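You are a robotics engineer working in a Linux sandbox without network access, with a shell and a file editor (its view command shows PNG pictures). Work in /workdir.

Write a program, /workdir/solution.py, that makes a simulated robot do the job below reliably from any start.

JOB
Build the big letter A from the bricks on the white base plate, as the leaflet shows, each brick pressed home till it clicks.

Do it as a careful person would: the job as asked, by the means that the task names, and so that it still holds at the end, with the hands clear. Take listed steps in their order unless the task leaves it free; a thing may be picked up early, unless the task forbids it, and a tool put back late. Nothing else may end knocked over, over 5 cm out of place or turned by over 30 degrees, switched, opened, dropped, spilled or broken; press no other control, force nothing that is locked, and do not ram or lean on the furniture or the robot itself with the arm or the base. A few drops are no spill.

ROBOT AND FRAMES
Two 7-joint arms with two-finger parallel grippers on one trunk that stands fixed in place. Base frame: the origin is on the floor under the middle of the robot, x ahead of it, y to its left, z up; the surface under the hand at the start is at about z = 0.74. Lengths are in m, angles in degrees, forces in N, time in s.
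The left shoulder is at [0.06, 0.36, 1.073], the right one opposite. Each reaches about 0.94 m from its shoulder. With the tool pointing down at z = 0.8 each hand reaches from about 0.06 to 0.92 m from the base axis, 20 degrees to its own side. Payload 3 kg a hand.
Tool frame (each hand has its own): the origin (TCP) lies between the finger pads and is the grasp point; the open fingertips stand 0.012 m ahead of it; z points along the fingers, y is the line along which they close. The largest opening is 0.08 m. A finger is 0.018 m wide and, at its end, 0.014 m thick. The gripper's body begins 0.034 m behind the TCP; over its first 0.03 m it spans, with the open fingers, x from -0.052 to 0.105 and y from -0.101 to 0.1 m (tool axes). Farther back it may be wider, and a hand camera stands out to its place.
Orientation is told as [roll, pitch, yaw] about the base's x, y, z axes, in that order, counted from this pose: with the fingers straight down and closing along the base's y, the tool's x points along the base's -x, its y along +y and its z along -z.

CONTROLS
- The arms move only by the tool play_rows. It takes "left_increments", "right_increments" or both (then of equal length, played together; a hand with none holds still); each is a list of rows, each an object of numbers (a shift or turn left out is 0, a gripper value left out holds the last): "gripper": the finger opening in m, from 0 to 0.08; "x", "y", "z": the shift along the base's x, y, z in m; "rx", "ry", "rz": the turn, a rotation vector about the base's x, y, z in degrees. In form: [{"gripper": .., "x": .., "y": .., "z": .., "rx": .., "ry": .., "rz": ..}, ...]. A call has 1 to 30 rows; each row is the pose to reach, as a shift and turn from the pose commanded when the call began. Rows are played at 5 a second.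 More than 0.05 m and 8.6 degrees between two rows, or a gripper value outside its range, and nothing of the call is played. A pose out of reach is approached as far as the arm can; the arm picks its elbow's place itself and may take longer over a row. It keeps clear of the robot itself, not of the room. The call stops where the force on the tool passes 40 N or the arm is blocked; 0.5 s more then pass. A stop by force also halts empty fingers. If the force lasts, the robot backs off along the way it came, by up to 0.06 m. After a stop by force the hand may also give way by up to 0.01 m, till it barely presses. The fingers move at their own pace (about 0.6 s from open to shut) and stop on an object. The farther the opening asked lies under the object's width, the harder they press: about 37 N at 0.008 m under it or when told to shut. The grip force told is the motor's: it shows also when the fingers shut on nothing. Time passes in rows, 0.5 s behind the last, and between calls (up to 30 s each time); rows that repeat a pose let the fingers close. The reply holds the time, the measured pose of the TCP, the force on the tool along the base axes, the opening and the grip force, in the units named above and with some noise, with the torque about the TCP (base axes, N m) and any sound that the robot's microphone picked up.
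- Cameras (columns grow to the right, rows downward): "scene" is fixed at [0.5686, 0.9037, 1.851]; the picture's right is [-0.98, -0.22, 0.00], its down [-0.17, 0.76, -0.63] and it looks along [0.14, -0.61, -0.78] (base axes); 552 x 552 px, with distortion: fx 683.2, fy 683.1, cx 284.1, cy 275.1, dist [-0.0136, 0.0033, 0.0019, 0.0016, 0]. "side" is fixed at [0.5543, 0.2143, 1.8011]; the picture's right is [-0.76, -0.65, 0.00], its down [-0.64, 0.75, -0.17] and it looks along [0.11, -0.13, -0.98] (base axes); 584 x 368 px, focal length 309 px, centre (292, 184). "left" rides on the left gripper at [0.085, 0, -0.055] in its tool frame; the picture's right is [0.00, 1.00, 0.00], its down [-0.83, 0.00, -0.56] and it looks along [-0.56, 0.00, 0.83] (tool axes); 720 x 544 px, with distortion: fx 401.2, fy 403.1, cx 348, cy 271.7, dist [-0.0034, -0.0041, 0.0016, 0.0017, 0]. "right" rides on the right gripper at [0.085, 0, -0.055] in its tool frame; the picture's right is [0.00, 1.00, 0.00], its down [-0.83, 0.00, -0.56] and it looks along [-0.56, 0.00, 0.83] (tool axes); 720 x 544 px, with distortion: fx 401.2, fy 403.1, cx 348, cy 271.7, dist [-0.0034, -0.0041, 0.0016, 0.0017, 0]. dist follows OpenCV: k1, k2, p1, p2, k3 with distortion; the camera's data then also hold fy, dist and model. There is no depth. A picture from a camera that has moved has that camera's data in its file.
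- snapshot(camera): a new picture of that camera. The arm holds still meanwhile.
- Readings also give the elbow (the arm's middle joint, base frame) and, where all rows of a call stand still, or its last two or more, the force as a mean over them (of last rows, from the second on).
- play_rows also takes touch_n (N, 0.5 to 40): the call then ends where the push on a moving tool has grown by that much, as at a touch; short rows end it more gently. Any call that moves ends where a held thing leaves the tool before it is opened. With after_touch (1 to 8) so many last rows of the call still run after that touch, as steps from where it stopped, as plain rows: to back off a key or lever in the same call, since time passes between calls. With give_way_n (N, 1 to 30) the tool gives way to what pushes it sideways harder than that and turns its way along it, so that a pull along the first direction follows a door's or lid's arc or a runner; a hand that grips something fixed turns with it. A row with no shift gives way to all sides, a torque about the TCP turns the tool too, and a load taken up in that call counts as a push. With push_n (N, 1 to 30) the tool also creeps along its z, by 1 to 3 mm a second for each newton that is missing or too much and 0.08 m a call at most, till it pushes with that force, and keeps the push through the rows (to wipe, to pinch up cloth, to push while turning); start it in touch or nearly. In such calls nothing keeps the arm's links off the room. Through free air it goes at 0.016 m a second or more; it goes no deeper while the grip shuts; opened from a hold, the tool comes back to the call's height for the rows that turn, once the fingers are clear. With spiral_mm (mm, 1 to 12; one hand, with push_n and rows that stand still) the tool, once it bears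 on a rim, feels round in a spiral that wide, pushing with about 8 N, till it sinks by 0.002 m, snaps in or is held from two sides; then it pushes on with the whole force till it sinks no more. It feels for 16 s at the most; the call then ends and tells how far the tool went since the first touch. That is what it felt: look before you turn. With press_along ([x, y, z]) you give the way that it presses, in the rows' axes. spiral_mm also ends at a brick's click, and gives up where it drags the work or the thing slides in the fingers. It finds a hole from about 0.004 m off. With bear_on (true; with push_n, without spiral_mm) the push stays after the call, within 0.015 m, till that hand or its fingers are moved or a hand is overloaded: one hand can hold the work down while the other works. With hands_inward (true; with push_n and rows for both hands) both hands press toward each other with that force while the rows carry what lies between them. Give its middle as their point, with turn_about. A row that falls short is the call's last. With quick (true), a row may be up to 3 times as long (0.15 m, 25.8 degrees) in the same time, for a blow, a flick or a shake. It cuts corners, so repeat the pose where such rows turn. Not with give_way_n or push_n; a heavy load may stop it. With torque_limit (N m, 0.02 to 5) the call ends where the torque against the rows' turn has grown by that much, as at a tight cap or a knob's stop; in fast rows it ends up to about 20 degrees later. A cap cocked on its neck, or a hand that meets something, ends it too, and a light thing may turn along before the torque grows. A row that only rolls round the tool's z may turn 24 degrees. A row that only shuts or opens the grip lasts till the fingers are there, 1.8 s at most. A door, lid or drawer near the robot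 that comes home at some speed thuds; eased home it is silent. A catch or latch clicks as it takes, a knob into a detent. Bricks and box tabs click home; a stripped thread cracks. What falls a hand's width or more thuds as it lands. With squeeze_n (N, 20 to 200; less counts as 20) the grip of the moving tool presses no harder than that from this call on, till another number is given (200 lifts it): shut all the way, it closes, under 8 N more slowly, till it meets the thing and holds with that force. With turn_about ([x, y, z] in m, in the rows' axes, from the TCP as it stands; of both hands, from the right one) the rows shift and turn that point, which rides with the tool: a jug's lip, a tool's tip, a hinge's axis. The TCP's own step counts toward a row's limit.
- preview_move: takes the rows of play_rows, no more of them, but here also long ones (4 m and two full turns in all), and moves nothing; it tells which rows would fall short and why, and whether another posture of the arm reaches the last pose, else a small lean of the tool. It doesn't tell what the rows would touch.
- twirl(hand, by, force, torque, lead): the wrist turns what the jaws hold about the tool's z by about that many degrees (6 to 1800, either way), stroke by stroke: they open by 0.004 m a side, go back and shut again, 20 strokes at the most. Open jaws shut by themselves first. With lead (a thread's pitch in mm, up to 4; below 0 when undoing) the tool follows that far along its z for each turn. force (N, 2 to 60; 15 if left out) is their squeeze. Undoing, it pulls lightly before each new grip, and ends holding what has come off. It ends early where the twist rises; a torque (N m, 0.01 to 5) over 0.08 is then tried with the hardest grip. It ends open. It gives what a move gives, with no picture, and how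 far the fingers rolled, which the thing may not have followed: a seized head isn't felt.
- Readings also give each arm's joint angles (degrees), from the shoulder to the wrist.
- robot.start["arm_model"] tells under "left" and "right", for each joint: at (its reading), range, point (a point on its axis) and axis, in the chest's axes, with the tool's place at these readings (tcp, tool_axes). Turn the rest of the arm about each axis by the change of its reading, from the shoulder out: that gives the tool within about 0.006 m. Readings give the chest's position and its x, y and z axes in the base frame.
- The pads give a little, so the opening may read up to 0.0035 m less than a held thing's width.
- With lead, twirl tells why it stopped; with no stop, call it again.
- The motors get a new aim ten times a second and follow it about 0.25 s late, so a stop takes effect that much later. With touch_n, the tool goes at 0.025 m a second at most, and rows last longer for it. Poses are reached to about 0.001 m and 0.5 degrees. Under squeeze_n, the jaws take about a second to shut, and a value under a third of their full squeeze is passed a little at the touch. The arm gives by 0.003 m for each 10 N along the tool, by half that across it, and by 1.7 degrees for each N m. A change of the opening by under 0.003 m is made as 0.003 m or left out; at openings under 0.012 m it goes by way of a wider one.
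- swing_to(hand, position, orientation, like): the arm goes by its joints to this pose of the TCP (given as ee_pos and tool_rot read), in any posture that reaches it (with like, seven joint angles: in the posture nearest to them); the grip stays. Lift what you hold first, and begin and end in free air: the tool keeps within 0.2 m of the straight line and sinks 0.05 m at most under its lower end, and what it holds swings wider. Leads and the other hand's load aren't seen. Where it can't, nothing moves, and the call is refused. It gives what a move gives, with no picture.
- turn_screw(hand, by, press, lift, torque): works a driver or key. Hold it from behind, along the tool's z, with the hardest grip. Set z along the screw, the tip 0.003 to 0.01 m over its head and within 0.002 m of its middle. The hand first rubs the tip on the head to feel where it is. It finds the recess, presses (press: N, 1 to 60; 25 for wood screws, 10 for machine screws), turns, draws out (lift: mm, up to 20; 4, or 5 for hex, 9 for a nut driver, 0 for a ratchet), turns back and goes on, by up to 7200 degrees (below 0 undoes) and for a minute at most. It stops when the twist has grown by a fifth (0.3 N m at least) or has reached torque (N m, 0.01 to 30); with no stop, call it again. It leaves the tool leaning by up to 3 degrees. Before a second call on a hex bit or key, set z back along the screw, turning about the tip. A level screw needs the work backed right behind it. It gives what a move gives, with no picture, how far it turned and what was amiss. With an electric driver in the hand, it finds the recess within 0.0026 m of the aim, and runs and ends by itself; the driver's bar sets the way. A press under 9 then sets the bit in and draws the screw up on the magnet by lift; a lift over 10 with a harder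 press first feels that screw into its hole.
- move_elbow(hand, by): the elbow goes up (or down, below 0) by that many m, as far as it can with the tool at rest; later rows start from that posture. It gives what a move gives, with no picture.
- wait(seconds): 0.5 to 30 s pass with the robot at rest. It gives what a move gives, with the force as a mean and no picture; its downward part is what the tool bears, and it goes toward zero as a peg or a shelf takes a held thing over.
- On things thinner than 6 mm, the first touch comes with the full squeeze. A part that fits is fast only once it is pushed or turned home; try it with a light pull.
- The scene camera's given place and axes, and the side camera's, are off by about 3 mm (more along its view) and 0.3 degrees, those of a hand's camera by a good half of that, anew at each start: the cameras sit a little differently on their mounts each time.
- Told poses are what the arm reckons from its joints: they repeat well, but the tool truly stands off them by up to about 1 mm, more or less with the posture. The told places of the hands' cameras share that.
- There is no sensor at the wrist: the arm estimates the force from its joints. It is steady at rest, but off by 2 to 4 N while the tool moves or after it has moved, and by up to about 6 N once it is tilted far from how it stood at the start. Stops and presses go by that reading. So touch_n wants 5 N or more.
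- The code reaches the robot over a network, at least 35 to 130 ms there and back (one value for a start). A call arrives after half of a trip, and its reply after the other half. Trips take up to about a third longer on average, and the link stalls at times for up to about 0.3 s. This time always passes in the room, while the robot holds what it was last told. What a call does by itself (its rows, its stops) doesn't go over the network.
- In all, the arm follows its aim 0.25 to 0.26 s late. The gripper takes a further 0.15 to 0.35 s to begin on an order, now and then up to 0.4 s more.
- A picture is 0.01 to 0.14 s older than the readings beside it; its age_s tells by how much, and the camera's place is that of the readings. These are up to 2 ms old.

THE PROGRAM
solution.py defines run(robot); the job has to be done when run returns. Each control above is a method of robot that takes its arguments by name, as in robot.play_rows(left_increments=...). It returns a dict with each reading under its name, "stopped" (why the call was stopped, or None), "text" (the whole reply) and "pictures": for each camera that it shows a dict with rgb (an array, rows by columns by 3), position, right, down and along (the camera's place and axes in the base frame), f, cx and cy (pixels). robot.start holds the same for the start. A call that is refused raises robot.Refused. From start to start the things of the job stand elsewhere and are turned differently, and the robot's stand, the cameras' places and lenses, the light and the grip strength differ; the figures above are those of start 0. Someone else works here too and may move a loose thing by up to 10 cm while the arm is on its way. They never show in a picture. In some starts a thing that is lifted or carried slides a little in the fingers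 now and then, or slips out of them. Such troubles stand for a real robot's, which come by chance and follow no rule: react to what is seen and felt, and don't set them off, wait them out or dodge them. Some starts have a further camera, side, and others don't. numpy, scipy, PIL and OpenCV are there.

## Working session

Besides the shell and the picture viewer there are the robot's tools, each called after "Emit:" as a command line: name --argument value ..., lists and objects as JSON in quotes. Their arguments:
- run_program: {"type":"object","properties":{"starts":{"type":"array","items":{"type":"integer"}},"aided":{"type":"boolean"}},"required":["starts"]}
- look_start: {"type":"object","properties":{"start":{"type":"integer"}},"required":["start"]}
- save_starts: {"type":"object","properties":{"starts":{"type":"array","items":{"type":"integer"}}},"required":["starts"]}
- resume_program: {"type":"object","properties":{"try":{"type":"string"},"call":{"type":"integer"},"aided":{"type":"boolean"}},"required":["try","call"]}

Start 0 reads:
t: 0.0
left_ee_pos: [0.5346, 0.2496, 1.0376]
left_tool_rot: [0.0, -0.1, -0.1]
left_wrist_force: [0.0, 0.0, 0.0]
left_torque: [0.0, 0.0, 0.0]
left_grip_width: 0.0801
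left_grasp_force: 0.0
left_joint angles: [6.9, -8.1, 6.1, 133.1, 1.0, 54.9, 12.3]
left_elbow: [0.095, 0.3469, 1.3968]
right_ee_pos: [0.4771, -0.2248, 1.0221]
right_tool_rot: [0.0, 0.0, 0.0]
right_wrist_force: [0.0, 0.0, 0.0]
right_torque: [0.0, 0.0, 0.0]
right_grip_width: 0.0801
right_grasp_force: 0.0
right_joint angles: [8.7, -15.4, 9.1, 143.1, 3.0, 52.2, 15.6]
right_elbow: [0.053, -0.3479, 1.3991]
chest position: [-0.0, -0.0, 1.0731]
chest axes: [[1.0, 0.0, 0.0], [0.0, 1.0, 0.0], [0.0, 0.0, 1.0]]
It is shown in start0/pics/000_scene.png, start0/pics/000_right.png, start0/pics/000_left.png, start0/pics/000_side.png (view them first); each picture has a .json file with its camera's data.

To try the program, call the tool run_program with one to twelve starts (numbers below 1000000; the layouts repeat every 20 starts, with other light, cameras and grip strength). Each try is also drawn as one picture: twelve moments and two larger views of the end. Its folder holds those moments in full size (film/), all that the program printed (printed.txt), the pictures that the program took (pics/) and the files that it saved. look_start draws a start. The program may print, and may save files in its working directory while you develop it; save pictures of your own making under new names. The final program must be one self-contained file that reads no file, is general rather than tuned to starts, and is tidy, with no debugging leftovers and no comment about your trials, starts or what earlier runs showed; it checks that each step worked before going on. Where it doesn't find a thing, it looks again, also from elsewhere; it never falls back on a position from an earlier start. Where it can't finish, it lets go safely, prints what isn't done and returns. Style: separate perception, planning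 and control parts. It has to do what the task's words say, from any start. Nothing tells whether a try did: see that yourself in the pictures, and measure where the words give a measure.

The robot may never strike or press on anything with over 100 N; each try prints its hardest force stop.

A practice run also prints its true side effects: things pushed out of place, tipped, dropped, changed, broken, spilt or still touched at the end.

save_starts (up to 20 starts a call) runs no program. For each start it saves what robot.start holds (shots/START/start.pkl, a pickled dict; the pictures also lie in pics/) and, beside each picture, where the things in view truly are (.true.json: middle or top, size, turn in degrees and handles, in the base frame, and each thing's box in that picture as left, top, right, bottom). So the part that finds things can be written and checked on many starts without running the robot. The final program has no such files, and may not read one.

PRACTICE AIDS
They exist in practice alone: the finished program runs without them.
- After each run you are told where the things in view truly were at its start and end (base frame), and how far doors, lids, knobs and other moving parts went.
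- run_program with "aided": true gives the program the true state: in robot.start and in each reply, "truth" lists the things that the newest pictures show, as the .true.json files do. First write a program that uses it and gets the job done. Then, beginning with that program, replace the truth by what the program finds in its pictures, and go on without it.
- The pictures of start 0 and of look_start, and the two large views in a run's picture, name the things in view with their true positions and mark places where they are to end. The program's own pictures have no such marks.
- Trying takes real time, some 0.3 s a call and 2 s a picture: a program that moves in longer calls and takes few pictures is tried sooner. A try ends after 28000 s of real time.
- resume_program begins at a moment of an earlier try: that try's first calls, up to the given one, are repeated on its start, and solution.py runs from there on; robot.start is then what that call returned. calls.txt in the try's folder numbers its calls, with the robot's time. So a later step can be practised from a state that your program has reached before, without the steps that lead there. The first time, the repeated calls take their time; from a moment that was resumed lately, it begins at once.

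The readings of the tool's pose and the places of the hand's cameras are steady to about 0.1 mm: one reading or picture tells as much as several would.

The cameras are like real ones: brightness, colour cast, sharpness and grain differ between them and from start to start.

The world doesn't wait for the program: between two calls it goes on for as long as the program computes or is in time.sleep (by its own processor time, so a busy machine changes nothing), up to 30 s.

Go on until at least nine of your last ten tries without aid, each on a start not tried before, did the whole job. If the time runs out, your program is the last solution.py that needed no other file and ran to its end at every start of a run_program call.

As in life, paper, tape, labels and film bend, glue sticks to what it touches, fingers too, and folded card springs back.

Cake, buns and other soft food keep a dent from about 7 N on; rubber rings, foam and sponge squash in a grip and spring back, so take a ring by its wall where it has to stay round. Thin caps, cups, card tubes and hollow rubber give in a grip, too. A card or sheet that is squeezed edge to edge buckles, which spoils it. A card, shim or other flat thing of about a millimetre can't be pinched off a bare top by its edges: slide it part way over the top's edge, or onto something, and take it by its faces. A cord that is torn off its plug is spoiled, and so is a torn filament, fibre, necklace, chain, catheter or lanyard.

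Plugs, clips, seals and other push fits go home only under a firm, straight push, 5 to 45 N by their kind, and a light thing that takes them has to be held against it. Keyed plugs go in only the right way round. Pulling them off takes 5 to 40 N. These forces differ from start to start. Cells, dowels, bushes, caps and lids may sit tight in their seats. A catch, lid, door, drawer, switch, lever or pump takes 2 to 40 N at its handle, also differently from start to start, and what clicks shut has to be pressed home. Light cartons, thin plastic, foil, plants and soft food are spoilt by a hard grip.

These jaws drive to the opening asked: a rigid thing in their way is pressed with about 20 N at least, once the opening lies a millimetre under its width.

```bash
cd /workdir; ls -laR . | head -50; for f in start0/pics/*.json; do echo $f; cat $f; echo; done; nproc; free -g; python3 -V; pip list 2>/dev/null
```

```text
.:
total 16
drwxr-xr-x  4 agent agent 4096 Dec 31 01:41 .
drwxr-xr-x 22 root  root  4096 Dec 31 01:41 ..
drwxr-xr-x  2 agent agent 4096 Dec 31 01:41 pics
drwxr-xr-x  3 agent agent 4096 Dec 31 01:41 start0

./pics:
total 8
drwxr-xr-x 2 agent agent 4096 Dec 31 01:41 .
drwxr-xr-x 4 agent agent 4096 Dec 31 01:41 ..

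./start0:
total 12
drwxr-xr-x 3 agent agent 4096 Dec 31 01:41 .
drwxr-xr-x 4 agent agent 4096 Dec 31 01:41 ..
drwxr-xr-x 2 agent agent 4096 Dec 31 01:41 pics

./start0/pics:
total 1972
drwxr-xr-x 2 agent agent   4096 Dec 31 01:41 .
drwxr-xr-x 3 agent agent   4096 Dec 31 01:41 ..
-rw-r--r-- 1 agent agent    274 Jan  1  1970 000_left.json
-rw-r--r-- 1 agent agent 515591 Jan  1  1970 000_left.png
-rw-r--r-- 1 agent agent    268 Jan  1  1970 000_right.json
-rw-r--r-- 1 agent agent 596486 Jan  1  1970 000_right.png
-rw-r--r-- 1 agent agent    276 Jan  1  1970 000_scene.json
-rw-r--r-- 1 agent agent 527501 Jan  1  1970 000_scene.png
-rw-r--r-- 1 agent agent    198 Jan  1  1970 000_side.json
-rw-r--r-- 1 agent agent 350198 Jan  1  1970 000_side.png
start0/pics/000_left.json
{"position": [0.4494, 0.2494, 1.0924], "right": [0.0017, 1.0, 0.0009], "down": [0.8261, -0.0019, 0.5636], "along": [0.5636, -0.0001, -0.8261], "f": 401.2, "cx": 348.0, "cy": 271.7, "fy": 403.1, "dist": [-0.0034, -0.0041, 0.0016, 0.0017, 0], "model": "radial", "age_s": 0.05}
start0/pics/000_right.json
{"position": [0.3923, -0.2242, 1.0768], "right": [-0.0001, 1.0, -0.0], "down": [0.8265, 0.0001, 0.563], "along": [0.563, 0.0, -0.8265], "f": 401.2, "cx": 348.0, "cy": 271.7, "fy": 403.1, "dist": [-0.0034, -0.0041, 0.0016, 0.0017, 0], "model": "radial", "age_s": 0.033}
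start0/pics/000_scene.json
{"position": [0.5686, 0.9037, 1.851], "right": [-0.9754, -0.2204, 0.0], "down": [-0.1713, 0.7581, -0.6293], "along": [0.1387, -0.6138, -0.7772], "f": 683.2, "cx": 284.1, "cy": 275.1, "fy": 683.1, "dist": [-0.0136, 0.0033, 0.0019, 0.0016, 0], "model": "radial", "age_s": 0.039}
start0/pics/000_side.json
{"position": [0.5543, 0.2143, 1.8011], "right": [-0.7604, -0.6494, 0.0], "down": [-0.6395, 0.7489, -0.1735], "along": [0.1127, -0.132, -0.9848], "f": 309.2, "cx": 292.0, "cy": 184.0, "age_s": 0.027}
2
               total        used        free      shared  buff/cache   available
Mem:               3           0           3           0           0           3
Swap:              0           0           0
Python 3.13.15
```

View /workdir/start0/pics/000_scene.png

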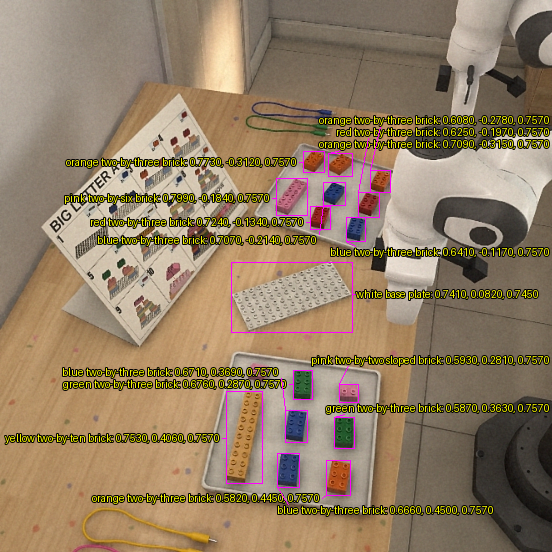

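View /workdir/start0/pics/000_right.png

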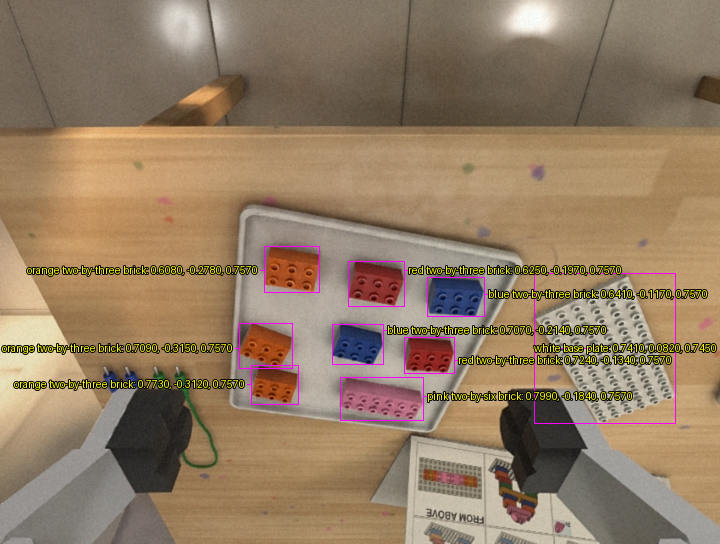

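View /workdir/start0/pics/000_left.png

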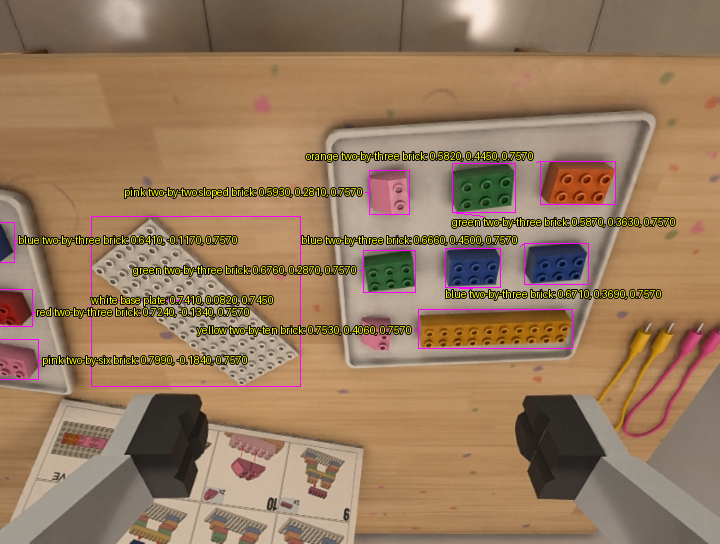

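View /workdir/start0/pics/000_side.png

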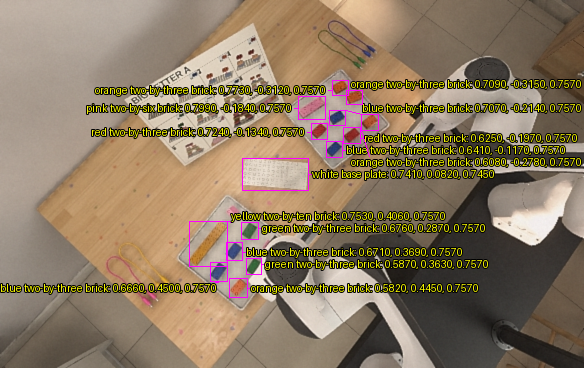

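Emit:
save_starts --starts '[0,1,2,3,4,5,6,7,8,9,10,11,12,13,14,15,16,17,18,19]'

```text
shots/0: start.pkl, pics/000_scene.true.json, pics/000_right.true.json, pics/000_left.true.json, pics/000_side.true.json
shots/1: start.pkl, pics/000_scene.true.json, pics/000_right.true.json, pics/000_left.true.json, pics/000_side.true.json
shots/2: start.pkl, pics/000_scene.true.json, pics/000_right.true.json, pics/000_left.true.json, pics/000_side.true.json
shots/3: start.pkl, pics/000_scene.true.json, pics/000_right.true.json, pics/000_left.true.json, pics/000_side.true.json
shots/4: start.pkl, pics/000_scene.true.json, pics/000_right.true.json, pics/000_left.true.json, pics/000_side.true.json
shots/5: start.pkl, pics/000_scene.true.json, pics/000_right.true.json, pics/000_left.true.json, pics/000_side.true.json
shots/6: start.pkl, pics/000_scene.true.json, pics/000_right.true.json, pics/000_left.true.json, pics/000_side.true.json
shots/7: start.pkl, pics/000_scene.true.json, pics/000_right.true.json, pics/000_left.true.json, pics/000_side.true.json
shots/8: start.pkl, pics/000_scene.true.json, pics/000_right.true.json, pics/000_left.true.json, pics/000_side.true.json
shots/9: start.pkl, pics/000_scene.true.json, pics/000_right.true.json, pics/000_left.true.json, pics/000_side.true.json
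shots/10: start.pkl, pics/000_scene.true.json, pics/000_right.true.json, pics/000_left.true.json, pics/000_side.true.json
shots/11: start.pkl, pics/000_scene.true.json, pics/000_right.true.json, pics/000_left.true.json, pics/000_side.true.json
shots/12: start.pkl, pics/000_scene.true.json, pics/000_right.true.json, pics/000_left.true.json, pics/000_side.true.json
shots/13: start.pkl, pics/000_scene.true.json, pics/000_right.true.json, pics/000_left.true.json, pics/000_side.true.json
shots/14: start.pkl, pics/000_scene.true.json, pics/000_right.true.json, pics/000_left.true.json, pics/000_side.true.json
shots/15: start.pkl, pics/000_scene.true.json, pics/000_right.true.json, pics/000_left.true.json, pics/000_side.true.json
shots/16: start.pkl, pics/000_scene.true.json, pics/000_right.true.json, pics/000_left.true.json, pics/000_side.true.json
shots/17: start.pkl, pics/000_scene.true.json, pics/000_right.true.json, pics/000_left.true.json, pics/000_side.true.json
shots/18: start.pkl, pics/000_scene.true.json, pics/000_right.true.json, pics/000_left.true.json, pics/000_side.true.json
shots/19: start.pkl, pics/000_scene.true.json, pics/000_right.true.json, pics/000_left.true.json, pics/000_side.true.json
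```

```bash
cd /workdir; ls shots/0/pics; cat shots/0/pics/000_scene.true.json; echo; python3 -c "
import pickle
s=pickle.load(open('shots/0/start.pkl','rb'))
for k,v in s.items():
    if k=='pictures':
        for c,p in v.items(): print(c,{a:(b if a!='rgb' else b.shape) for a,b in p.items()})
    else: print(k,v)
import cv2,scipy,numpy,PIL
print(cv2.__version__,scipy.__version__,numpy.__version__,PIL.__version__)
"; python3 -c "import matplotlib" ; python3 -c "import sklearn"; which gcc g++
```

```text
000_left.json
000_left.png
000_left.true.json
000_right.json
000_right.png
000_right.true.json
000_scene.json
000_scene.png
000_scene.true.json
000_side.json
000_side.png
000_side.true.json
{"time_s": 0.0, "things": [{"name": "white base plate", "centre": [0.741, 0.082, 0.745], "size": [0.224, 0.096, 0.011], "yaw": 36.0, "tilt": 0, "foot_top_z": [0.74, 0.751], "box": [231, 262, 352, 332]}, {"name": "blue two-by-three brick", "centre": [0.707, -0.214, 0.757], "size": [0.048, 0.032, 0.023], "yaw": -108.0, "tilt": 0, "foot_top_z": [0.745, 0.768], "box": [323, 182, 345, 205]}, {"name": "blue two-by-three brick", "centre": [0.641, -0.117, 0.757], "size": [0.048, 0.032, 0.023], "yaw": -95.0, "tilt": 0, "foot_top_z": [0.745, 0.768], "box": [346, 217, 365, 241]}, {"name": "orange two-by-three brick", "centre": [0.709, -0.315, 0.757], "size": [0.048, 0.032, 0.023], "yaw": -117.0, "tilt": 0, "foot_top_z": [0.745, 0.768], "box": [328, 153, 352, 176]}, {"name": "orange two-by-three brick", "centre": [0.582, 0.445, 0.757], "size": [0.048, 0.032, 0.023], "yaw": -90.0, "tilt": 0, "foot_top_z": [0.745, 0.768], "box": [326, 460, 350, 495]}, {"name": "red two-by-three brick", "centre": [0.625, -0.197, 0.757], "size": [0.048, 0.032, 0.023], "yaw": -103.0, "tilt": 0, "foot_top_z": [0.745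, 0.768], "box": [358, 192, 379, 217]}, {"name": "red two-by-three brick", "centre": [0.724, -0.134, 0.757], "size": [0.048, 0.032, 0.023], "yaw": -95.0, "tilt": 0, "foot_top_z": [0.745, 0.768], "box": [310, 206, 330, 229]}, {"name": "green two-by-three brick", "centre": [0.676, 0.287, 0.757], "size": [0.048, 0.032, 0.023], "yaw": -81.0, "tilt": 0, "foot_top_z": [0.745, 0.768], "box": [293, 370, 312, 399]}, {"name": "green two-by-three brick", "centre": [0.587, 0.363, 0.757], "size": [0.048, 0.032, 0.023], "yaw": -82.0, "tilt": 0, "foot_top_z": [0.745, 0.768], "box": [334, 417, 354, 448]}, {"name": "yellow two-by-ten brick", "centre": [0.753, 0.406, 0.757], "size": [0.16, 0.032, 0.023], "yaw": -87.0, "tilt": 0, "foot_top_z": [0.745, 0.768], "box": [226, 391, 262, 483]}, {"name": "blue two-by-three brick", "centre": [0.671, 0.369, 0.757], "size": [0.048, 0.032, 0.023], "yaw": -87.0, "tilt": 0, "foot_top_z": [0.745, 0.768], "box": [285, 410, 307, 442]}, {"name": "blue two-by-three brick", "centre": [0.666, 0.45, 0.757], "size": [0.048, 0.032, 0.023], "yaw": -84.0, "tilt": 0, "foot_top_z": [0.745, 0.768], "box": [277, 453, 299, 487]}, {"name": "orange two-by-three brick", "centre": [0.773, -0.312, 0.757], "size": [0.048, 0.032, 0.023], "yaw": -108.0, "tilt": 0, "foot_top_z": [0.745, 0.768], "box": [303, 151, 324, 172]}, {"name": "orange two-by-three brick", "centre": [0.608, -0.278, 0.757], "size": [0.048, 0.032, 0.023], "yaw": -101.0, "tilt": 0, "foot_top_z": [0.745, 0.768], "box": [370, 170, 390, 192]}, {"name": "pink two-by-six brick", "centre": [0.799, -0.184, 0.757], "size": [0.096, 0.032, 0.023], "yaw": -105.0, "tilt": 0, "foot_top_z": [0.745, 0.768], "box": [276, 178, 307, 215]}, {"name": "pink two-by-two sloped brick", "centre": [0.593, 0.281, 0.757], "size": [0.032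, 0.032, 0.023], "yaw": -81.0, "tilt": 0, "foot_top_z": [0.745, 0.768], "box": [339, 384, 358, 402]}]}
stopped None
text t: 0.0
left_ee_pos: [0.5346, 0.2496, 1.0376]
left_tool_rot: [0.0, -0.1, -0.1]
left_wrist_force: [0.0, 0.0, 0.0]
left_torque: [0.0, 0.0, 0.0]
left_grip_width: 0.0801
left_grasp_force: 0.0
left_joint angles: [6.9, -8.1, 6.1, 133.1, 1.0, 54.9, 12.3]
left_elbow: [0.095, 0.3469, 1.3968]
right_ee_pos: [0.4771, -0.2248, 1.0221]
right_tool_rot: [0.0, 0.0, 0.0]
right_wrist_force: [0.0, 0.0, 0.0]
right_torque: [0.0, 0.0, 0.0]
right_grip_width: 0.0801
right_grasp_force: 0.0
right_joint angles: [8.7, -15.4, 9.1, 143.1, 3.0, 52.2, 15.6]
right_elbow: [0.053, -0.3479, 1.3991]
chest position: [-0.0, -0.0, 1.0731]
chest axes: [[1.0, 0.0, 0.0], [0.0, 1.0, 0.0], [0.0, 0.0, 1.0]]
t 0.0
left_ee_pos [0.5346, 0.2496, 1.0376]
left_tool_rot [0.0, -0.1, -0.1]
left_wrist_force [0.0, 0.0, 0.0]
left_torque [0.0, 0.0, 0.0]
left_grip_width 0.0801
left_grasp_force 0.0
left_joint angles [6.9, -8.1, 6.1, 133.1, 1.0, 54.9, 12.3]
left_elbow [0.095, 0.3469, 1.3968]
right_ee_pos [0.4771, -0.2248, 1.0221]
right_tool_rot [0.0, 0.0, 0.0]
right_wrist_force [0.0, 0.0, 0.0]
right_torque [0.0, 0.0, 0.0]
right_grip_width 0.0801
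right_grasp_force 0.0
right_joint angles [8.7, -15.4, 9.1, 143.1, 3.0, 52.2, 15.6]
right_elbow [0.053, -0.3479, 1.3991]
chest position [-0.0, -0.0, 1.0731]
chest axes [[1.0, 0.0, 0.0], [0.0, 1.0, 0.0], [0.0, 0.0, 1.0]]
scene {'position': array([0.5686, 0.9037, 1.851 ]), 'right': array([-0.9754, -0.2204,  0.    ]), 'down': array([-0.1713,  0.7581, -0.6293]), 'along': array([ 0.1387, -0.6138, -0.7772]), 'f': 683.2, 'cx': 284.1, 'cy': 275.1, 'fy': 683.1, 'dist': array([-0.0136,  0.0033,  0.0019,  0.0016,  0.    ]), 'model': 'radial', 'age_s': 0.039, 'rgb': (552, 552, 3)}
right {'position': array([ 0.3923, -0.2242,  1.0768]), 'right': array([-1.e-04,  1.e+00, -0.e+00]), 'down': array([8.265e-01, 1.000e-04, 5.630e-01]), 'along': array([ 0.563 ,  0.    , -0.8265]), 'f': 401.2, 'cx': 348.0, 'cy': 271.7, 'fy': 403.1, 'dist': array([-0.0034, -0.0041,  0.0016,  0.0017,  0.    ]), 'model': 'radial', 'age_s': 0.033, 'rgb': (544, 720, 3)}
left {'position': array([0.4494, 0.2494, 1.0924]), 'right': array([1.7e-03, 1.0e+00, 9.0e-04]), 'down': array([ 0.8261, -0.0019,  0.5636]), 'along': array([ 5.636e-01, -1.000e-04, -8.261e-01]), 'f': 401.2, 'cx': 348.0, 'cy': 271.7, 'fy': 403.1, 'dist': array([-0.0034, -0.0041,  0.0016,  0.0017,  0.    ]), 'model': 'radial', 'age_s': 0.05, 'rgb': (544, 720, 3)}
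side {'position': array([0.5543, 0.2143, 1.8011]), 'right': array([-0.7604, -0.6494,  0.    ]), 'down': array([-0.6395,  0.7489, -0.1735]), 'along': array([ 0.1127, -0.132 , -0.9848]), 'f': 309.2, 'cx': 292.0, 'cy': 184.0, 'age_s': 0.027, 'rgb': (368, 584, 3)}
arm_model {'left': {'at': [6.94, -8.14, 6.07, 133.12, 0.97, 54.9, 12.29], 'range': [[-164.0, 164.0], [-99.0, 99.0], [-164.0, 164.0], [6.0, 174.0], [-164.0, 164.0], [-33.0, 179.0], [-209.0, 119.0]], 'point': [[0.06, 0.36, 0.0], [0.06, 0.36, 0.0], [0.0156, 0.3654, 0.3128], [0.0952, 0.3469, 0.3244], [0.4483, 0.2681, 0.1716], [0.4483, 0.2681, 0.1716], [0.5344, 0.2493, 0.0648]], 'axis': [[0.0, 0.0, -1.0], [0.1208, 0.9927, 0.0], [0.1405, -0.0171, -0.9899], [0.2241, 0.9745, 0.015], [-0.8, 0.1751, 0.5738], [0.2146, 0.9767, 0.0011], [-0.0017, -0.0007, 1.0]], 'slides': [False, False, False, False, False, False, False], 'tcp': [0.5346, 0.2494, -0.0352], 'tool_axes': [[-1.0, 0.0017, -0.0017], [0.0017, 1.0, 0.0007], [0.0017, 0.0007, -1.0]]}, 'right': {'at': [8.69, -15.42, 9.1, 143.08, 3.04, 52.17, 15.59], 'range': [[-164.0, 164.0], [-99.0, 99.0], [-164.0, 164.0], [6.0, 174.0], [-164.0, 164.0], [-33.0, 179.0], [-209.0, 119.0]], 'point': [[0.06, -0.36, 0.0], [0.06, -0.36, 0.0], [-0.023, -0.3727, 0.3046], [0.0526, -0.3479, 0.3263], [0.3923, -0.2486, 0.156], [0.3923, -0.2486, 0.156], [0.4771, -0.2249, 0.049]], 'axis': [[0.0, 0.0, 1.0], [-0.151, 0.9885, 0.0], [-0.2628, -0.0402, 0.964], [-0.2999, 0.9531, -0.0421], [0.761, 0.2124, -0.613], [-0.269, 0.9632, -0.0002], [0.0005, 0.0, -1.0]], 'slides': [False, False, False, False, False, False, False], 'tcp': [0.4772, -0.2249, -0.051], 'tool_axes': [[-1.0, -0.0002, -0.0005], [-0.0002, 1.0, 0.0], [0.0005, 0.0, -1.0]]}}
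4.12.0 1.16.1 2.3.5 12.3.0Traceback (most recent call last):
  File "<string>", line 1, in <module>
    import matplotlib
ModuleNotFoundError: No module named 'matplotlib'
Traceback (most recent call last):
  File "<string>", line 1, in <module>
    import sklearn
ModuleNotFoundError: No module named 'sklearn'
which: no gcc in (/usr/local/sbin:/usr/local/bin:/usr/sbin:/usr/bin:/sbin:/bin)
which: no g++ in (/usr/local/sbin:/usr/local/bin:/usr/sbin:/usr/bin:/sbin:/bin)
```

```bash
cd /workdir; mkdir -p dev; cat > dev/summ.py <<'E'
import json,glob,pickle,collections
for s in range(20):
    things={}
    for f in glob.glob(f'shots/{s}/pics/*.true.json'):
        for t in json.load(open(f))['things']:
            things[(t['name'],tuple(t['centre']))]=t
    st=pickle.load(open(f'shots/{s}/start.pkl','rb'))
    print('==',s,list(st['pictures']),st['left_ee_pos'],st['right_ee_pos'],st['chest position'],len(things))
    for k,t in sorted(things.items(),key=lambda a:a[0][1][1]):
        print('   ',t['name'].replace('two-by-','2x').replace(' brick',''),t['centre'],t['yaw'],end=';')
    print()
E
python3 dev/summ.py; python3 - <<'E'
import cv2,numpy as np
ims=[cv2.resize(cv2.imread(f'/workdir/shots/{s}/pics/000_scene.png'),(400,400),interpolation=cv2.INTER_AREA) for s in range(20)]
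cv2.imwrite('/workdir/dev/scenes.png',np.vstack([np.hstack(ims[i*5:i*5+5]) for i in range(4)]))
E
```

```text
== 0 ['scene', 'right', 'left', 'side'] [0.5346, 0.2496, 1.0376] [0.4771, -0.2248, 1.0221] [-0.0, -0.0, 1.0731] 16
    orange 2xthree [0.709, -0.315, 0.757] -117.0;    orange 2xthree [0.773, -0.312, 0.757] -108.0;    orange 2xthree [0.608, -0.278, 0.757] -101.0;    blue 2xthree [0.707, -0.214, 0.757] -108.0;    red 2xthree [0.625, -0.197, 0.757] -103.0;    pink 2xsix [0.799, -0.184, 0.757] -105.0;    red 2xthree [0.724, -0.134, 0.757] -95.0;    blue 2xthree [0.641, -0.117, 0.757] -95.0;    white base plate [0.741, 0.082, 0.745] 36.0;    pink 2xtwo sloped [0.593, 0.281, 0.757] -81.0;    green 2xthree [0.676, 0.287, 0.757] -81.0;    green 2xthree [0.587, 0.363, 0.757] -82.0;    blue 2xthree [0.671, 0.369, 0.757] -87.0;    yellow 2xten [0.753, 0.406, 0.757] -87.0;    orange 2xthree [0.582, 0.445, 0.757] -90.0;    blue 2xthree [0.666, 0.45, 0.757] -84.0;
== 1 ['scene', 'right', 'left', 'side'] [0.4797, 0.1987, 0.9771] [0.5671, -0.2264, 0.9785] [0.0002, 0.0, 1.073] 16
    orange 2xthree [0.489, -0.309, 0.757] -84.0;    orange 2xthree [0.572, -0.302, 0.757] -83.0;    orange 2xthree [0.656, -0.295, 0.757] -91.0;    red 2xthree [0.482, -0.228, 0.757] -86.0;    blue 2xthree [0.572, -0.203, 0.757] -15.0;    pink 2xsix [0.645, -0.166, 0.757] -88.0;    blue 2xthree [0.475, -0.146, 0.757] -78.0;    red 2xthree [0.559, -0.139, 0.757] -79.0;    white base plate [0.658, 0.074, 0.745] -151.0;    pink 2xtwo sloped [0.552, 0.278, 0.757] -64.0;    green 2xthree [0.63, 0.308, 0.757] -64.0;    green 2xthree [0.523, 0.355, 0.757] -64.0;    blue 2xthree [0.587, 0.385, 0.757] -96.0;    orange 2xthree [0.494, 0.431, 0.757] -73.0;    yellow 2xten [0.669, 0.444, 0.757] -70.0;    blue 2xthree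 [0.572, 0.461, 0.757] -67.0;
== 2 ['scene', 'right', 'left', 'side'] [0.6621, 0.219, 1.0582] [0.5345, -0.3411, 1.0799] [0.0001, -0.0003, 1.073] 16
    orange 2xthree [0.609, -0.36, 0.757] -97.0;    orange 2xthree [0.441, -0.356, 0.757] -91.0;    orange 2xthree [0.547, -0.355, 0.757] 131.0;    blue 2xthree [0.514, -0.295, 0.757] -11.0;    red 2xthree [0.443, -0.274, 0.757] -92.0;    pink 2xsix [0.612, -0.23, 0.757] -94.0;    red 2xthree [0.529, -0.194, 0.757] -85.0;    blue 2xthree [0.445, -0.192, 0.757] -84.0;    white base plate [0.612, -0.015, 0.745] 160.0;    green 2xthree [0.537, 0.262, 0.757] -92.0;    pink 2xtwo sloped [0.454, 0.273, 0.757] -92.0;    green 2xthree [0.465, 0.354, 0.757] -93.0;    yellow 2xten [0.635, 0.364, 0.757] -98.0;    blue 2xthree [0.563, 0.368, 0.757] 173.0;    blue 2xthree [0.559, 0.424, 0.757] -95.0;    orange 2xthree [0.476, 0.436, 0.757] -101.0;
== 3 ['scene', 'right', 'left', 'side'] [0.5221, 0.2348, 0.9783] [0.6063, -0.3363, 0.9828] [-0.0003, -0.0001, 1.073] 16
    orange 2xthree [0.594, -0.373, 0.757] -106.0;    orange 2xthree [0.493, -0.349, 0.757] 103.0;    orange 2xthree [0.428, -0.344, 0.757] -99.0;    blue 2xthree [0.497, -0.267, 0.757] -117.0;    red 2xthree [0.442, -0.263, 0.757] -101.0;    pink 2xsix [0.616, -0.245, 0.757] -103.0;    red 2xthree [0.539, -0.197, 0.757] -93.0;    blue 2xthree [0.456, -0.183, 0.757] -93.0;    white base plate [0.606, -0.004, 0.745] -26.0;    pink 2xtwo sloped [0.48, 0.247, 0.757] -78.0;    green 2xthree [0.564, 0.257, 0.757] -78.0;    green 2xthree [0.471, 0.328, 0.757] -78.0;    blue 2xthree [0.538, 0.344, 0.757] -175.0;    yellow 2xten [0.634, 0.38, 0.757] -84.0;    orange 2xthree [0.461, 0.41, 0.757] -87.0;    blue 2xthree [0.544, 0.419, 0.757] -81.0;
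== 4 ['scene', 'right', 'left', 'side'] [0.5793, 0.1987, 1.0792] [0.5754, -0.3663, 1.0292] [-0.0002, -0.0, 1.0729] 16
    orange 2xthree [0.576, -0.424, 0.757] 98.0;    orange 2xthree [0.492, -0.413, 0.757] -84.0;    orange 2xthree [0.659, -0.399, 0.757] -91.0;    red 2xthree [0.485, -0.332, 0.757] -86.0;    blue 2xthree [0.542, -0.326, 0.757] 16.0;    pink 2xsix [0.648, -0.269, 0.757] -88.0;    blue 2xthree [0.478, -0.25, 0.757] -78.0;    red 2xthree [0.561, -0.243, 0.757] -78.0;    white base plate [0.595, 0.007, 0.745] -150.0;    pink 2xtwo sloped [0.515, 0.197, 0.757] -73.0;    green 2xthree [0.598, 0.215, 0.757] -72.0;    green 2xthree [0.498, 0.277, 0.757] -73.0;    blue 2xthree [0.581, 0.295, 0.757] -78.0;    yellow 2xten [0.656, 0.344, 0.757] -78.0;    orange 2xthree [0.481, 0.358, 0.757] -82.0;    blue 2xthree [0.563, 0.375, 0.757] -76.0;
== 5 ['scene', 'right', 'left', 'side'] [0.5094, 0.0745, 0.9956] [0.5379, -0.4163, 1.0183] [-0.0001, -0.0001, 1.073] 16
    orange 2xthree [0.547, -0.412, 0.757] -97.0;    orange 2xthree [0.463, -0.41, 0.757] -89.0;    orange 2xthree [0.379, -0.408, 0.757] -91.0;    blue 2xthree [0.435, -0.339, 0.757] 170.0;    red 2xthree [0.381, -0.326, 0.757] -92.0;    pink 2xsix [0.55, -0.282, 0.757] -94.0;    red 2xthree [0.467, -0.246, 0.757] -85.0;    blue 2xthree [0.383, -0.244, 0.757] -84.0;    white base plate [0.489, -0.069, 0.745] -149.0;    pink 2xtwo sloped [0.443, 0.159, 0.757] -69.0;    green 2xthree [0.524, 0.183, 0.757] -68.0;    green 2xthree [0.42, 0.238, 0.757] -69.0;    blue 2xthree [0.501, 0.261, 0.757] -74.0;    yellow 2xten [0.573, 0.315, 0.757] -74.0;    orange 2xthree [0.398, 0.317, 0.757] -78.0;    blue 2xthree [0.478, 0.34, 0.757] -71.0;
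== 6 ['scene', 'right', 'left', 'side'] [0.6361, 0.1838, 1.0299] [0.6175, -0.3138, 0.9997] [-0.0, 0.0, 1.073] 16
    orange 2xthree [0.725, -0.366, 0.757] -100.0;    orange 2xthree [0.558, -0.355, 0.757] -93.0;    orange 2xthree [0.665, -0.349, 0.757] 12.0;    blue 2xthree [0.647, -0.278, 0.757] -100.0;    red 2xthree [0.563, -0.273, 0.757] -94.0;    pink 2xsix [0.733, -0.236, 0.757] -97.0;    red 2xthree [0.652, -0.197, 0.757] -87.0;    blue 2xthree [0.568, -0.191, 0.757] -87.0;    white base plate [0.64, 0.041, 0.745] 162.0;    pink 2xtwo sloped [0.572, 0.229, 0.757] -84.0;    green 2xthree [0.656, 0.23, 0.757] -84.0;    green 2xthree [0.572, 0.311, 0.757] -85.0;    blue 2xthree [0.683, 0.323, 0.757] 18.0;    yellow 2xten [0.739, 0.345, 0.757] -90.0;    orange 2xthree [0.571, 0.393, 0.757] -93.0;    blue 2xthree [0.655, 0.394, 0.757] -87.0;
== 7 ['scene', 'right', 'left', 'side'] [0.5981, 0.183, 1.0413] [0.4767, -0.2862, 1.0394] [0.0001, -0.0001, 1.0729] 16
    orange 2xthree [0.65, -0.455, 0.757] -106.0;    orange 2xthree [0.567, -0.441, 0.757] -98.0;    orange 2xthree [0.484, -0.426, 0.757] -99.0;    blue 2xthree [0.581, -0.36, 0.757] -106.0;    red 2xthree [0.499, -0.345, 0.757] -101.0;    pink 2xsix [0.672, -0.327, 0.757] -103.0;    red 2xthree [0.596, -0.279, 0.757] -93.0;    blue 2xthree [0.513, -0.265, 0.757] -93.0;    white base plate [0.576, -0.041, 0.745] -14.0;    pink 2xtwo sloped [0.532, 0.136, 0.757] -73.0;    green 2xthree [0.614, 0.153, 0.757] -73.0;    green 2xthree [0.515, 0.216, 0.757] -74.0;    blue 2xthree [0.587, 0.228, 0.757] 40.0;    yellow 2xten [0.673, 0.281, 0.757] -79.0;    orange 2xthree [0.499, 0.296, 0.757] -82.0;    blue 2xthree [0.581, 0.313, 0.757] -76.0;
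== 8 ['scene', 'right', 'left', 'side'] [0.5091, 0.1374, 0.9771] [0.5635, -0.2703, 1.0213] [0.0, 0.0001, 1.073] 16
    orange 2xthree [0.506, -0.37, 0.757] -83.0;    orange 2xthree [0.59, -0.361, 0.757] -82.0;    orange 2xthree [0.674, -0.352, 0.757] -90.0;    red 2xthree [0.498, -0.288, 0.757] -85.0;    blue 2xthree [0.581, -0.279, 0.757] -90.0;    pink 2xsix [0.66, -0.223, 0.757] -87.0;    blue 2xthree [0.489, -0.207, 0.757] -77.0;    red 2xthree [0.573, -0.198, 0.757] -77.0;    white base plate [0.626, 0.005, 0.745] -95.0;    green 2xthree [0.553, 0.232, 0.757] -89.0;    pink 2xtwo sloped [0.469, 0.24, 0.757] -90.0;    green 2xthree [0.476, 0.321, 0.757] -90.0;    blue 2xthree [0.565, 0.323, 0.757] -89.0;    yellow 2xten [0.646, 0.339, 0.757] -95.0;    blue 2xthree [0.567, 0.396, 0.757] -92.0;    orange 2xthree [0.483, 0.403, 0.757] -99.0;
== 9 ['scene', 'right', 'left', 'side'] [0.6365, 0.2352, 1.0609] [0.5475, -0.2971, 0.9777] [0.0, -0.0003, 1.0729] 16
    orange 2xthree [0.493, -0.365, 0.757] -87.0;    orange 2xthree [0.577, -0.363, 0.757] -86.0;    orange 2xthree [0.661, -0.36, 0.757] -94.0;    red 2xthree [0.49, -0.283, 0.757] -89.0;    blue 2xthree [0.566, -0.274, 0.757] 84.0;    pink 2xsix [0.657, -0.23, 0.757] -91.0;    blue 2xthree [0.488, -0.201, 0.757] -81.0;    red 2xthree [0.572, -0.199, 0.757] -82.0;    white base plate [0.67, 0.035, 0.745] -145.0;    green 2xthree [0.586, 0.26, 0.757] -94.0;    pink 2xtwo sloped [0.503, 0.274, 0.757] -95.0;    blue 2xthree [0.6, 0.34, 0.757] -100.0;    green 2xthree [0.518, 0.355, 0.757] -95.0;    yellow 2xten [0.689, 0.357, 0.757] -100.0;    blue 2xthree [0.614, 0.421, 0.757] -97.0;    orange 2xthree [0.532, 0.436, 0.757] -104.0;
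== 10 ['scene', 'right', 'left', 'side'] [0.5469, 0.1848, 1.0421] [0.6274, -0.2742, 1.0624] [-0.0, -0.0, 1.0731] 16
    orange 2xthree [0.524, -0.357, 0.757] -23.0;    orange 2xthree [0.618, -0.352, 0.757] -99.0;    orange 2xthree [0.451, -0.343, 0.757] -92.0;    red 2xthree [0.455, -0.261, 0.757] -94.0;    blue 2xthree [0.553, -0.242, 0.757] 1.0;    pink 2xsix [0.626, -0.222, 0.757] -96.0;    red 2xthree [0.544, -0.184, 0.757] -87.0;    blue 2xthree [0.46, -0.179, 0.757] -86.0;    white base plate [0.536, 0.05, 0.745] 156.0;    green 2xthree [0.531, 0.259, 0.757] -89.0;    pink 2xtwo sloped [0.448, 0.266, 0.757] -89.0;    blue 2xthree [0.565, 0.338, 0.757] -136.0;    green 2xthree [0.454, 0.348, 0.757] -90.0;    yellow 2xten [0.624, 0.366, 0.757] -95.0;    blue 2xthree [0.545, 0.423, 0.757] -92.0;    orange 2xthree [0.461, 0.429, 0.757] -98.0;
== 11 ['scene', 'right', 'left', 'side'] [0.5921, 0.1499, 1.0718] [0.4409, -0.3067, 1.0286] [-0.0001, 0.0001, 1.0731] 16
    orange 2xthree [0.535, -0.415, 0.757] -86.0;    orange 2xthree [0.619, -0.411, 0.757] -85.0;    orange 2xthree [0.703, -0.407, 0.757] -93.0;    red 2xthree [0.531, -0.333, 0.757] -88.0;    blue 2xthree [0.615, -0.329, 0.757] -93.0;    pink 2xsix [0.696, -0.277, 0.757] -90.0;    blue 2xthree [0.527, -0.252, 0.757] -80.0;    red 2xthree [0.611, -0.247, 0.757] -81.0;    white base plate [0.661, 0.012, 0.745] -17.0;    pink 2xtwo sloped [0.564, 0.174, 0.757] -72.0;    green 2xthree [0.646, 0.192, 0.757] -72.0;    green 2xthree [0.545, 0.254, 0.757] -72.0;    blue 2xthree [0.627, 0.272, 0.757] -77.0;    yellow 2xten [0.702, 0.322, 0.757] -78.0;    orange 2xthree [0.527, 0.334, 0.757] -81.0;    blue 2xthree [0.609, 0.352, 0.757] -75.0;
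== 12 ['scene', 'right', 'left', 'side'] [0.4932, 0.2467, 0.9814] [0.5153, -0.2239, 1.0223] [-0.0, 0.0, 1.0731] 16
    orange 2xthree [0.549, -0.359, 0.757] -45.0;    orange 2xthree [0.451, -0.352, 0.757] -83.0;    orange 2xthree [0.618, -0.334, 0.757] -90.0;    red 2xthree [0.442, -0.27, 0.757] -85.0;    blue 2xthree [0.504, -0.269, 0.757] -28.0;    pink 2xsix [0.604, -0.204, 0.757] -87.0;    blue 2xthree [0.434, -0.189, 0.757] -77.0;    red 2xthree [0.517, -0.18, 0.757] -77.0;    white base plate [0.57, 0.054, 0.745] -83.0;    green 2xthree [0.528, 0.256, 0.757] -91.0;    pink 2xtwo sloped [0.445, 0.266, 0.757] -92.0;    blue 2xthree [0.511, 0.345, 0.757] -179.0;    green 2xthree [0.455, 0.348, 0.757] -92.0;    yellow 2xten [0.625, 0.359, 0.757] -97.0;    blue 2xthree [0.548, 0.419, 0.757] -95.0;    orange 2xthree [0.465, 0.429, 0.757] -101.0;
== 13 ['scene', 'right', 'left', 'side'] [0.6317, 0.1578, 1.0504] [0.4325, -0.3602, 1.0125] [-0.0, 0.0002, 1.073] 16
    orange 2xthree [0.412, -0.459, 0.757] -82.0;    orange 2xthree [0.527, -0.457, 0.757] 111.0;    orange 2xthree [0.579, -0.437, 0.757] -89.0;    blue 2xthree [0.501, -0.39, 0.757] -146.0;    red 2xthree [0.402, -0.377, 0.757] -84.0;    pink 2xsix [0.562, -0.308, 0.757] -86.0;    blue 2xthree [0.391, -0.296, 0.757] -76.0;    red 2xthree [0.475, -0.285, 0.757] -76.0;    white base plate [0.495, -0.062, 0.745] 153.0;    green 2xthree [0.464, 0.139, 0.757] -93.0;    pink 2xtwo sloped [0.381, 0.152, 0.757] -94.0;    blue 2xthree [0.455, 0.223, 0.757] 36.0;    green 2xthree [0.394, 0.233, 0.757] -94.0;    yellow 2xten [0.565, 0.239, 0.757] -99.0;    blue 2xthree [0.49, 0.301, 0.757] -96.0;    orange 2xthree [0.407, 0.314, 0.757] -103.0;
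== 14 ['scene', 'right', 'left', 'side'] [0.5086, 0.2316, 0.9894] [0.5201, -0.1839, 1.0136] [-0.0001, 0.0001, 1.0731] 16
    orange 2xthree [0.647, -0.383, 0.757] -71.0;    orange 2xthree [0.727, -0.357, 0.757] -70.0;    orange 2xthree [0.807, -0.331, 0.757] -78.0;    red 2xthree [0.622, -0.305, 0.757] -73.0;    blue 2xthree [0.723, -0.284, 0.757] -33.0;    blue 2xthree [0.596, -0.227, 0.757] -65.0;    pink 2xsix [0.767, -0.208, 0.757] -75.0;    red 2xthree [0.676, -0.201, 0.757] -65.0;    white base plate [0.768, 0.067, 0.745] 142.0;    pink 2xtwo sloped [0.609, 0.253, 0.757] -78.0;    green 2xthree [0.693, 0.262, 0.757] -78.0;    green 2xthree [0.6, 0.334, 0.757] -79.0;    blue 2xthree [0.665, 0.348, 0.757] 53.0;    yellow 2xten [0.763, 0.385, 0.757] -84.0;    orange 2xthree [0.591, 0.416, 0.757] -87.0;    blue 2xthree [0.674, 0.425, 0.757] -81.0;
== 15 ['scene', 'right', 'left', 'side'] [0.5039, 0.166, 1.0825] [0.4343, -0.3001, 1.0368] [-0.0001, -0.0, 1.073] 16
    orange 2xthree [0.63, -0.415, 0.757] -104.0;    orange 2xthree [0.524, -0.407, 0.757] -175.0;    orange 2xthree [0.463, -0.393, 0.757] -97.0;    blue 2xthree [0.58, -0.332, 0.757] -70.0;    red 2xthree [0.474, -0.312, 0.757] -99.0;    pink 2xsix [0.647, -0.286, 0.757] -101.0;    red 2xthree [0.568, -0.242, 0.757] -91.0;    blue 2xthree [0.485, -0.23, 0.757] -91.0;    white base plate [0.569, -0.073, 0.745] 177.0;    green 2xthree [0.518, 0.202, 0.757] -87.0;    pink 2xtwo sloped [0.434, 0.205, 0.757] -87.0;    blue 2xthree [0.521, 0.283, 0.757] -92.0;    green 2xthree [0.437, 0.287, 0.757] -87.0;    yellow 2xten [0.606, 0.312, 0.757] -93.0;    blue 2xthree [0.524, 0.365, 0.757] -90.0;    orange 2xthree [0.44, 0.369, 0.757] -96.0;
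== 16 ['scene', 'right', 'left', 'side'] [0.6836, 0.1127, 1.0816] [0.497, -0.307, 1.0296] [0.0, 0.0001, 1.0731] 16
    orange 2xthree [0.555, -0.468, 0.757] -83.0;    orange 2xthree [0.722, -0.449, 0.757] -90.0;    orange 2xthree [0.65, -0.441, 0.757] 48.0;    red 2xthree [0.546, -0.386, 0.757] -84.0;    blue 2xthree [0.609, -0.366, 0.757] 95.0;    pink 2xsix [0.708, -0.319, 0.757] -87.0;    blue 2xthree [0.537, -0.305, 0.757] -76.0;    red 2xthree [0.62, -0.295, 0.757] -77.0;    white base plate [0.707, -0.098, 0.745] 145.0;    green 2xthree [0.62, 0.141, 0.757] -105.0;    pink 2xtwo sloped [0.541, 0.171, 0.757] -106.0;    yellow 2xten [0.739, 0.218, 0.757] -111.0;    blue 2xthree [0.649, 0.218, 0.757] -111.0;    green 2xthree [0.57, 0.248, 0.757] -106.0;    blue 2xthree [0.678, 0.294, 0.757] -108.0;    orange 2xthree [0.6, 0.324, 0.757] -115.0;
== 17 ['scene', 'right', 'left', 'side'] [0.6139, -0.0071, 1.0559] [0.4615, -0.5018, 1.038] [0.0001, 0.0003, 1.0731] 16
    orange 2xthree [0.632, -0.518, 0.757] -102.0;    orange 2xthree [0.549, -0.509, 0.757] -94.0;    orange 2xthree [0.465, -0.5, 0.757] -96.0;    blue 2xthree [0.558, -0.428, 0.757] -103.0;    red 2xthree [0.474, -0.418, 0.757] -97.0;    pink 2xsix [0.646, -0.389, 0.757] -100.0;    red 2xthree [0.567, -0.346, 0.757] -90.0;    blue 2xthree [0.483, -0.337, 0.757] -89.0;    white base plate [0.591, -0.166, 0.745] -157.0;    green 2xthree [0.57, 0.072, 0.757] -90.0;    pink 2xtwo sloped [0.486, 0.081, 0.757] -91.0;    green 2xthree [0.495, 0.162, 0.757] -91.0;    blue 2xthree [0.554, 0.164, 0.757] 92.0;    yellow 2xten [0.665, 0.177, 0.757] -96.0;    blue 2xthree [0.587, 0.235, 0.757] -93.0;    orange 2xthree [0.503, 0.244, 0.757] -100.0;
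== 18 ['scene', 'right', 'left', 'side'] [0.482, 0.219, 1.0803] [0.6281, -0.308, 1.0286] [-0.0002, 0.0001, 1.0729] 16
    orange 2xthree [0.692, -0.367, 0.757] -98.0;    orange 2xthree [0.524, -0.361, 0.757] -91.0;    orange 2xthree [0.637, -0.352, 0.757] 70.0;    blue 2xthree [0.611, -0.282, 0.757] -98.0;    red 2xthree [0.527, -0.279, 0.757] -93.0;    pink 2xsix [0.696, -0.237, 0.757] -95.0;    red 2xthree [0.614, -0.2, 0.757] -85.0;    blue 2xthree [0.53, -0.197, 0.757] -85.0;    white base plate [0.695, 0.031, 0.745] 21.0;    pink 2xtwo sloped [0.583, 0.223, 0.757] -77.0;    green 2xthree [0.666, 0.234, 0.757] -77.0;    blue 2xthree [0.66, 0.297, 0.757] 95.0;    green 2xthree [0.572, 0.304, 0.757] -78.0;    yellow 2xten [0.734, 0.358, 0.757] -83.0;    orange 2xthree [0.561, 0.385, 0.757] -86.0;    blue 2xthree [0.644, 0.396, 0.757] -80.0;
== 19 ['scene', 'right', 'left', 'side'] [0.5821, 0.1735, 1.0348] [0.5351, -0.3128, 1.0609] [0.0, 0.0001, 1.073] 16
    orange 2xthree [0.746, -0.365, 0.757] -105.0;    orange 2xthree [0.635, -0.348, 0.757] 5.0;    orange 2xthree [0.58, -0.338, 0.757] -98.0;    blue 2xthree [0.669, -0.275, 0.757] 178.0;    red 2xthree [0.593, -0.257, 0.757] -100.0;    pink 2xsix [0.767, -0.236, 0.757] -102.0;    red 2xthree [0.69, -0.19, 0.757] -93.0;    blue 2xthree [0.607, -0.176, 0.757] -92.0;    white base plate [0.719, -0.007, 0.745] 10.0;    green 2xthree [0.662, 0.234, 0.757] -89.0;    pink 2xtwo sloped [0.578, 0.241, 0.757] -90.0;    blue 2xthree [0.653, 0.322, 0.757] -12.0;    green 2xthree [0.585, 0.323, 0.757] -90.0;    yellow 2xten [0.755, 0.34, 0.757] -95.0;    blue 2xthree [0.676, 0.398, 0.757] -93.0;    orange 2xthree [0.592, 0.405, 0.757] -99.0;
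```

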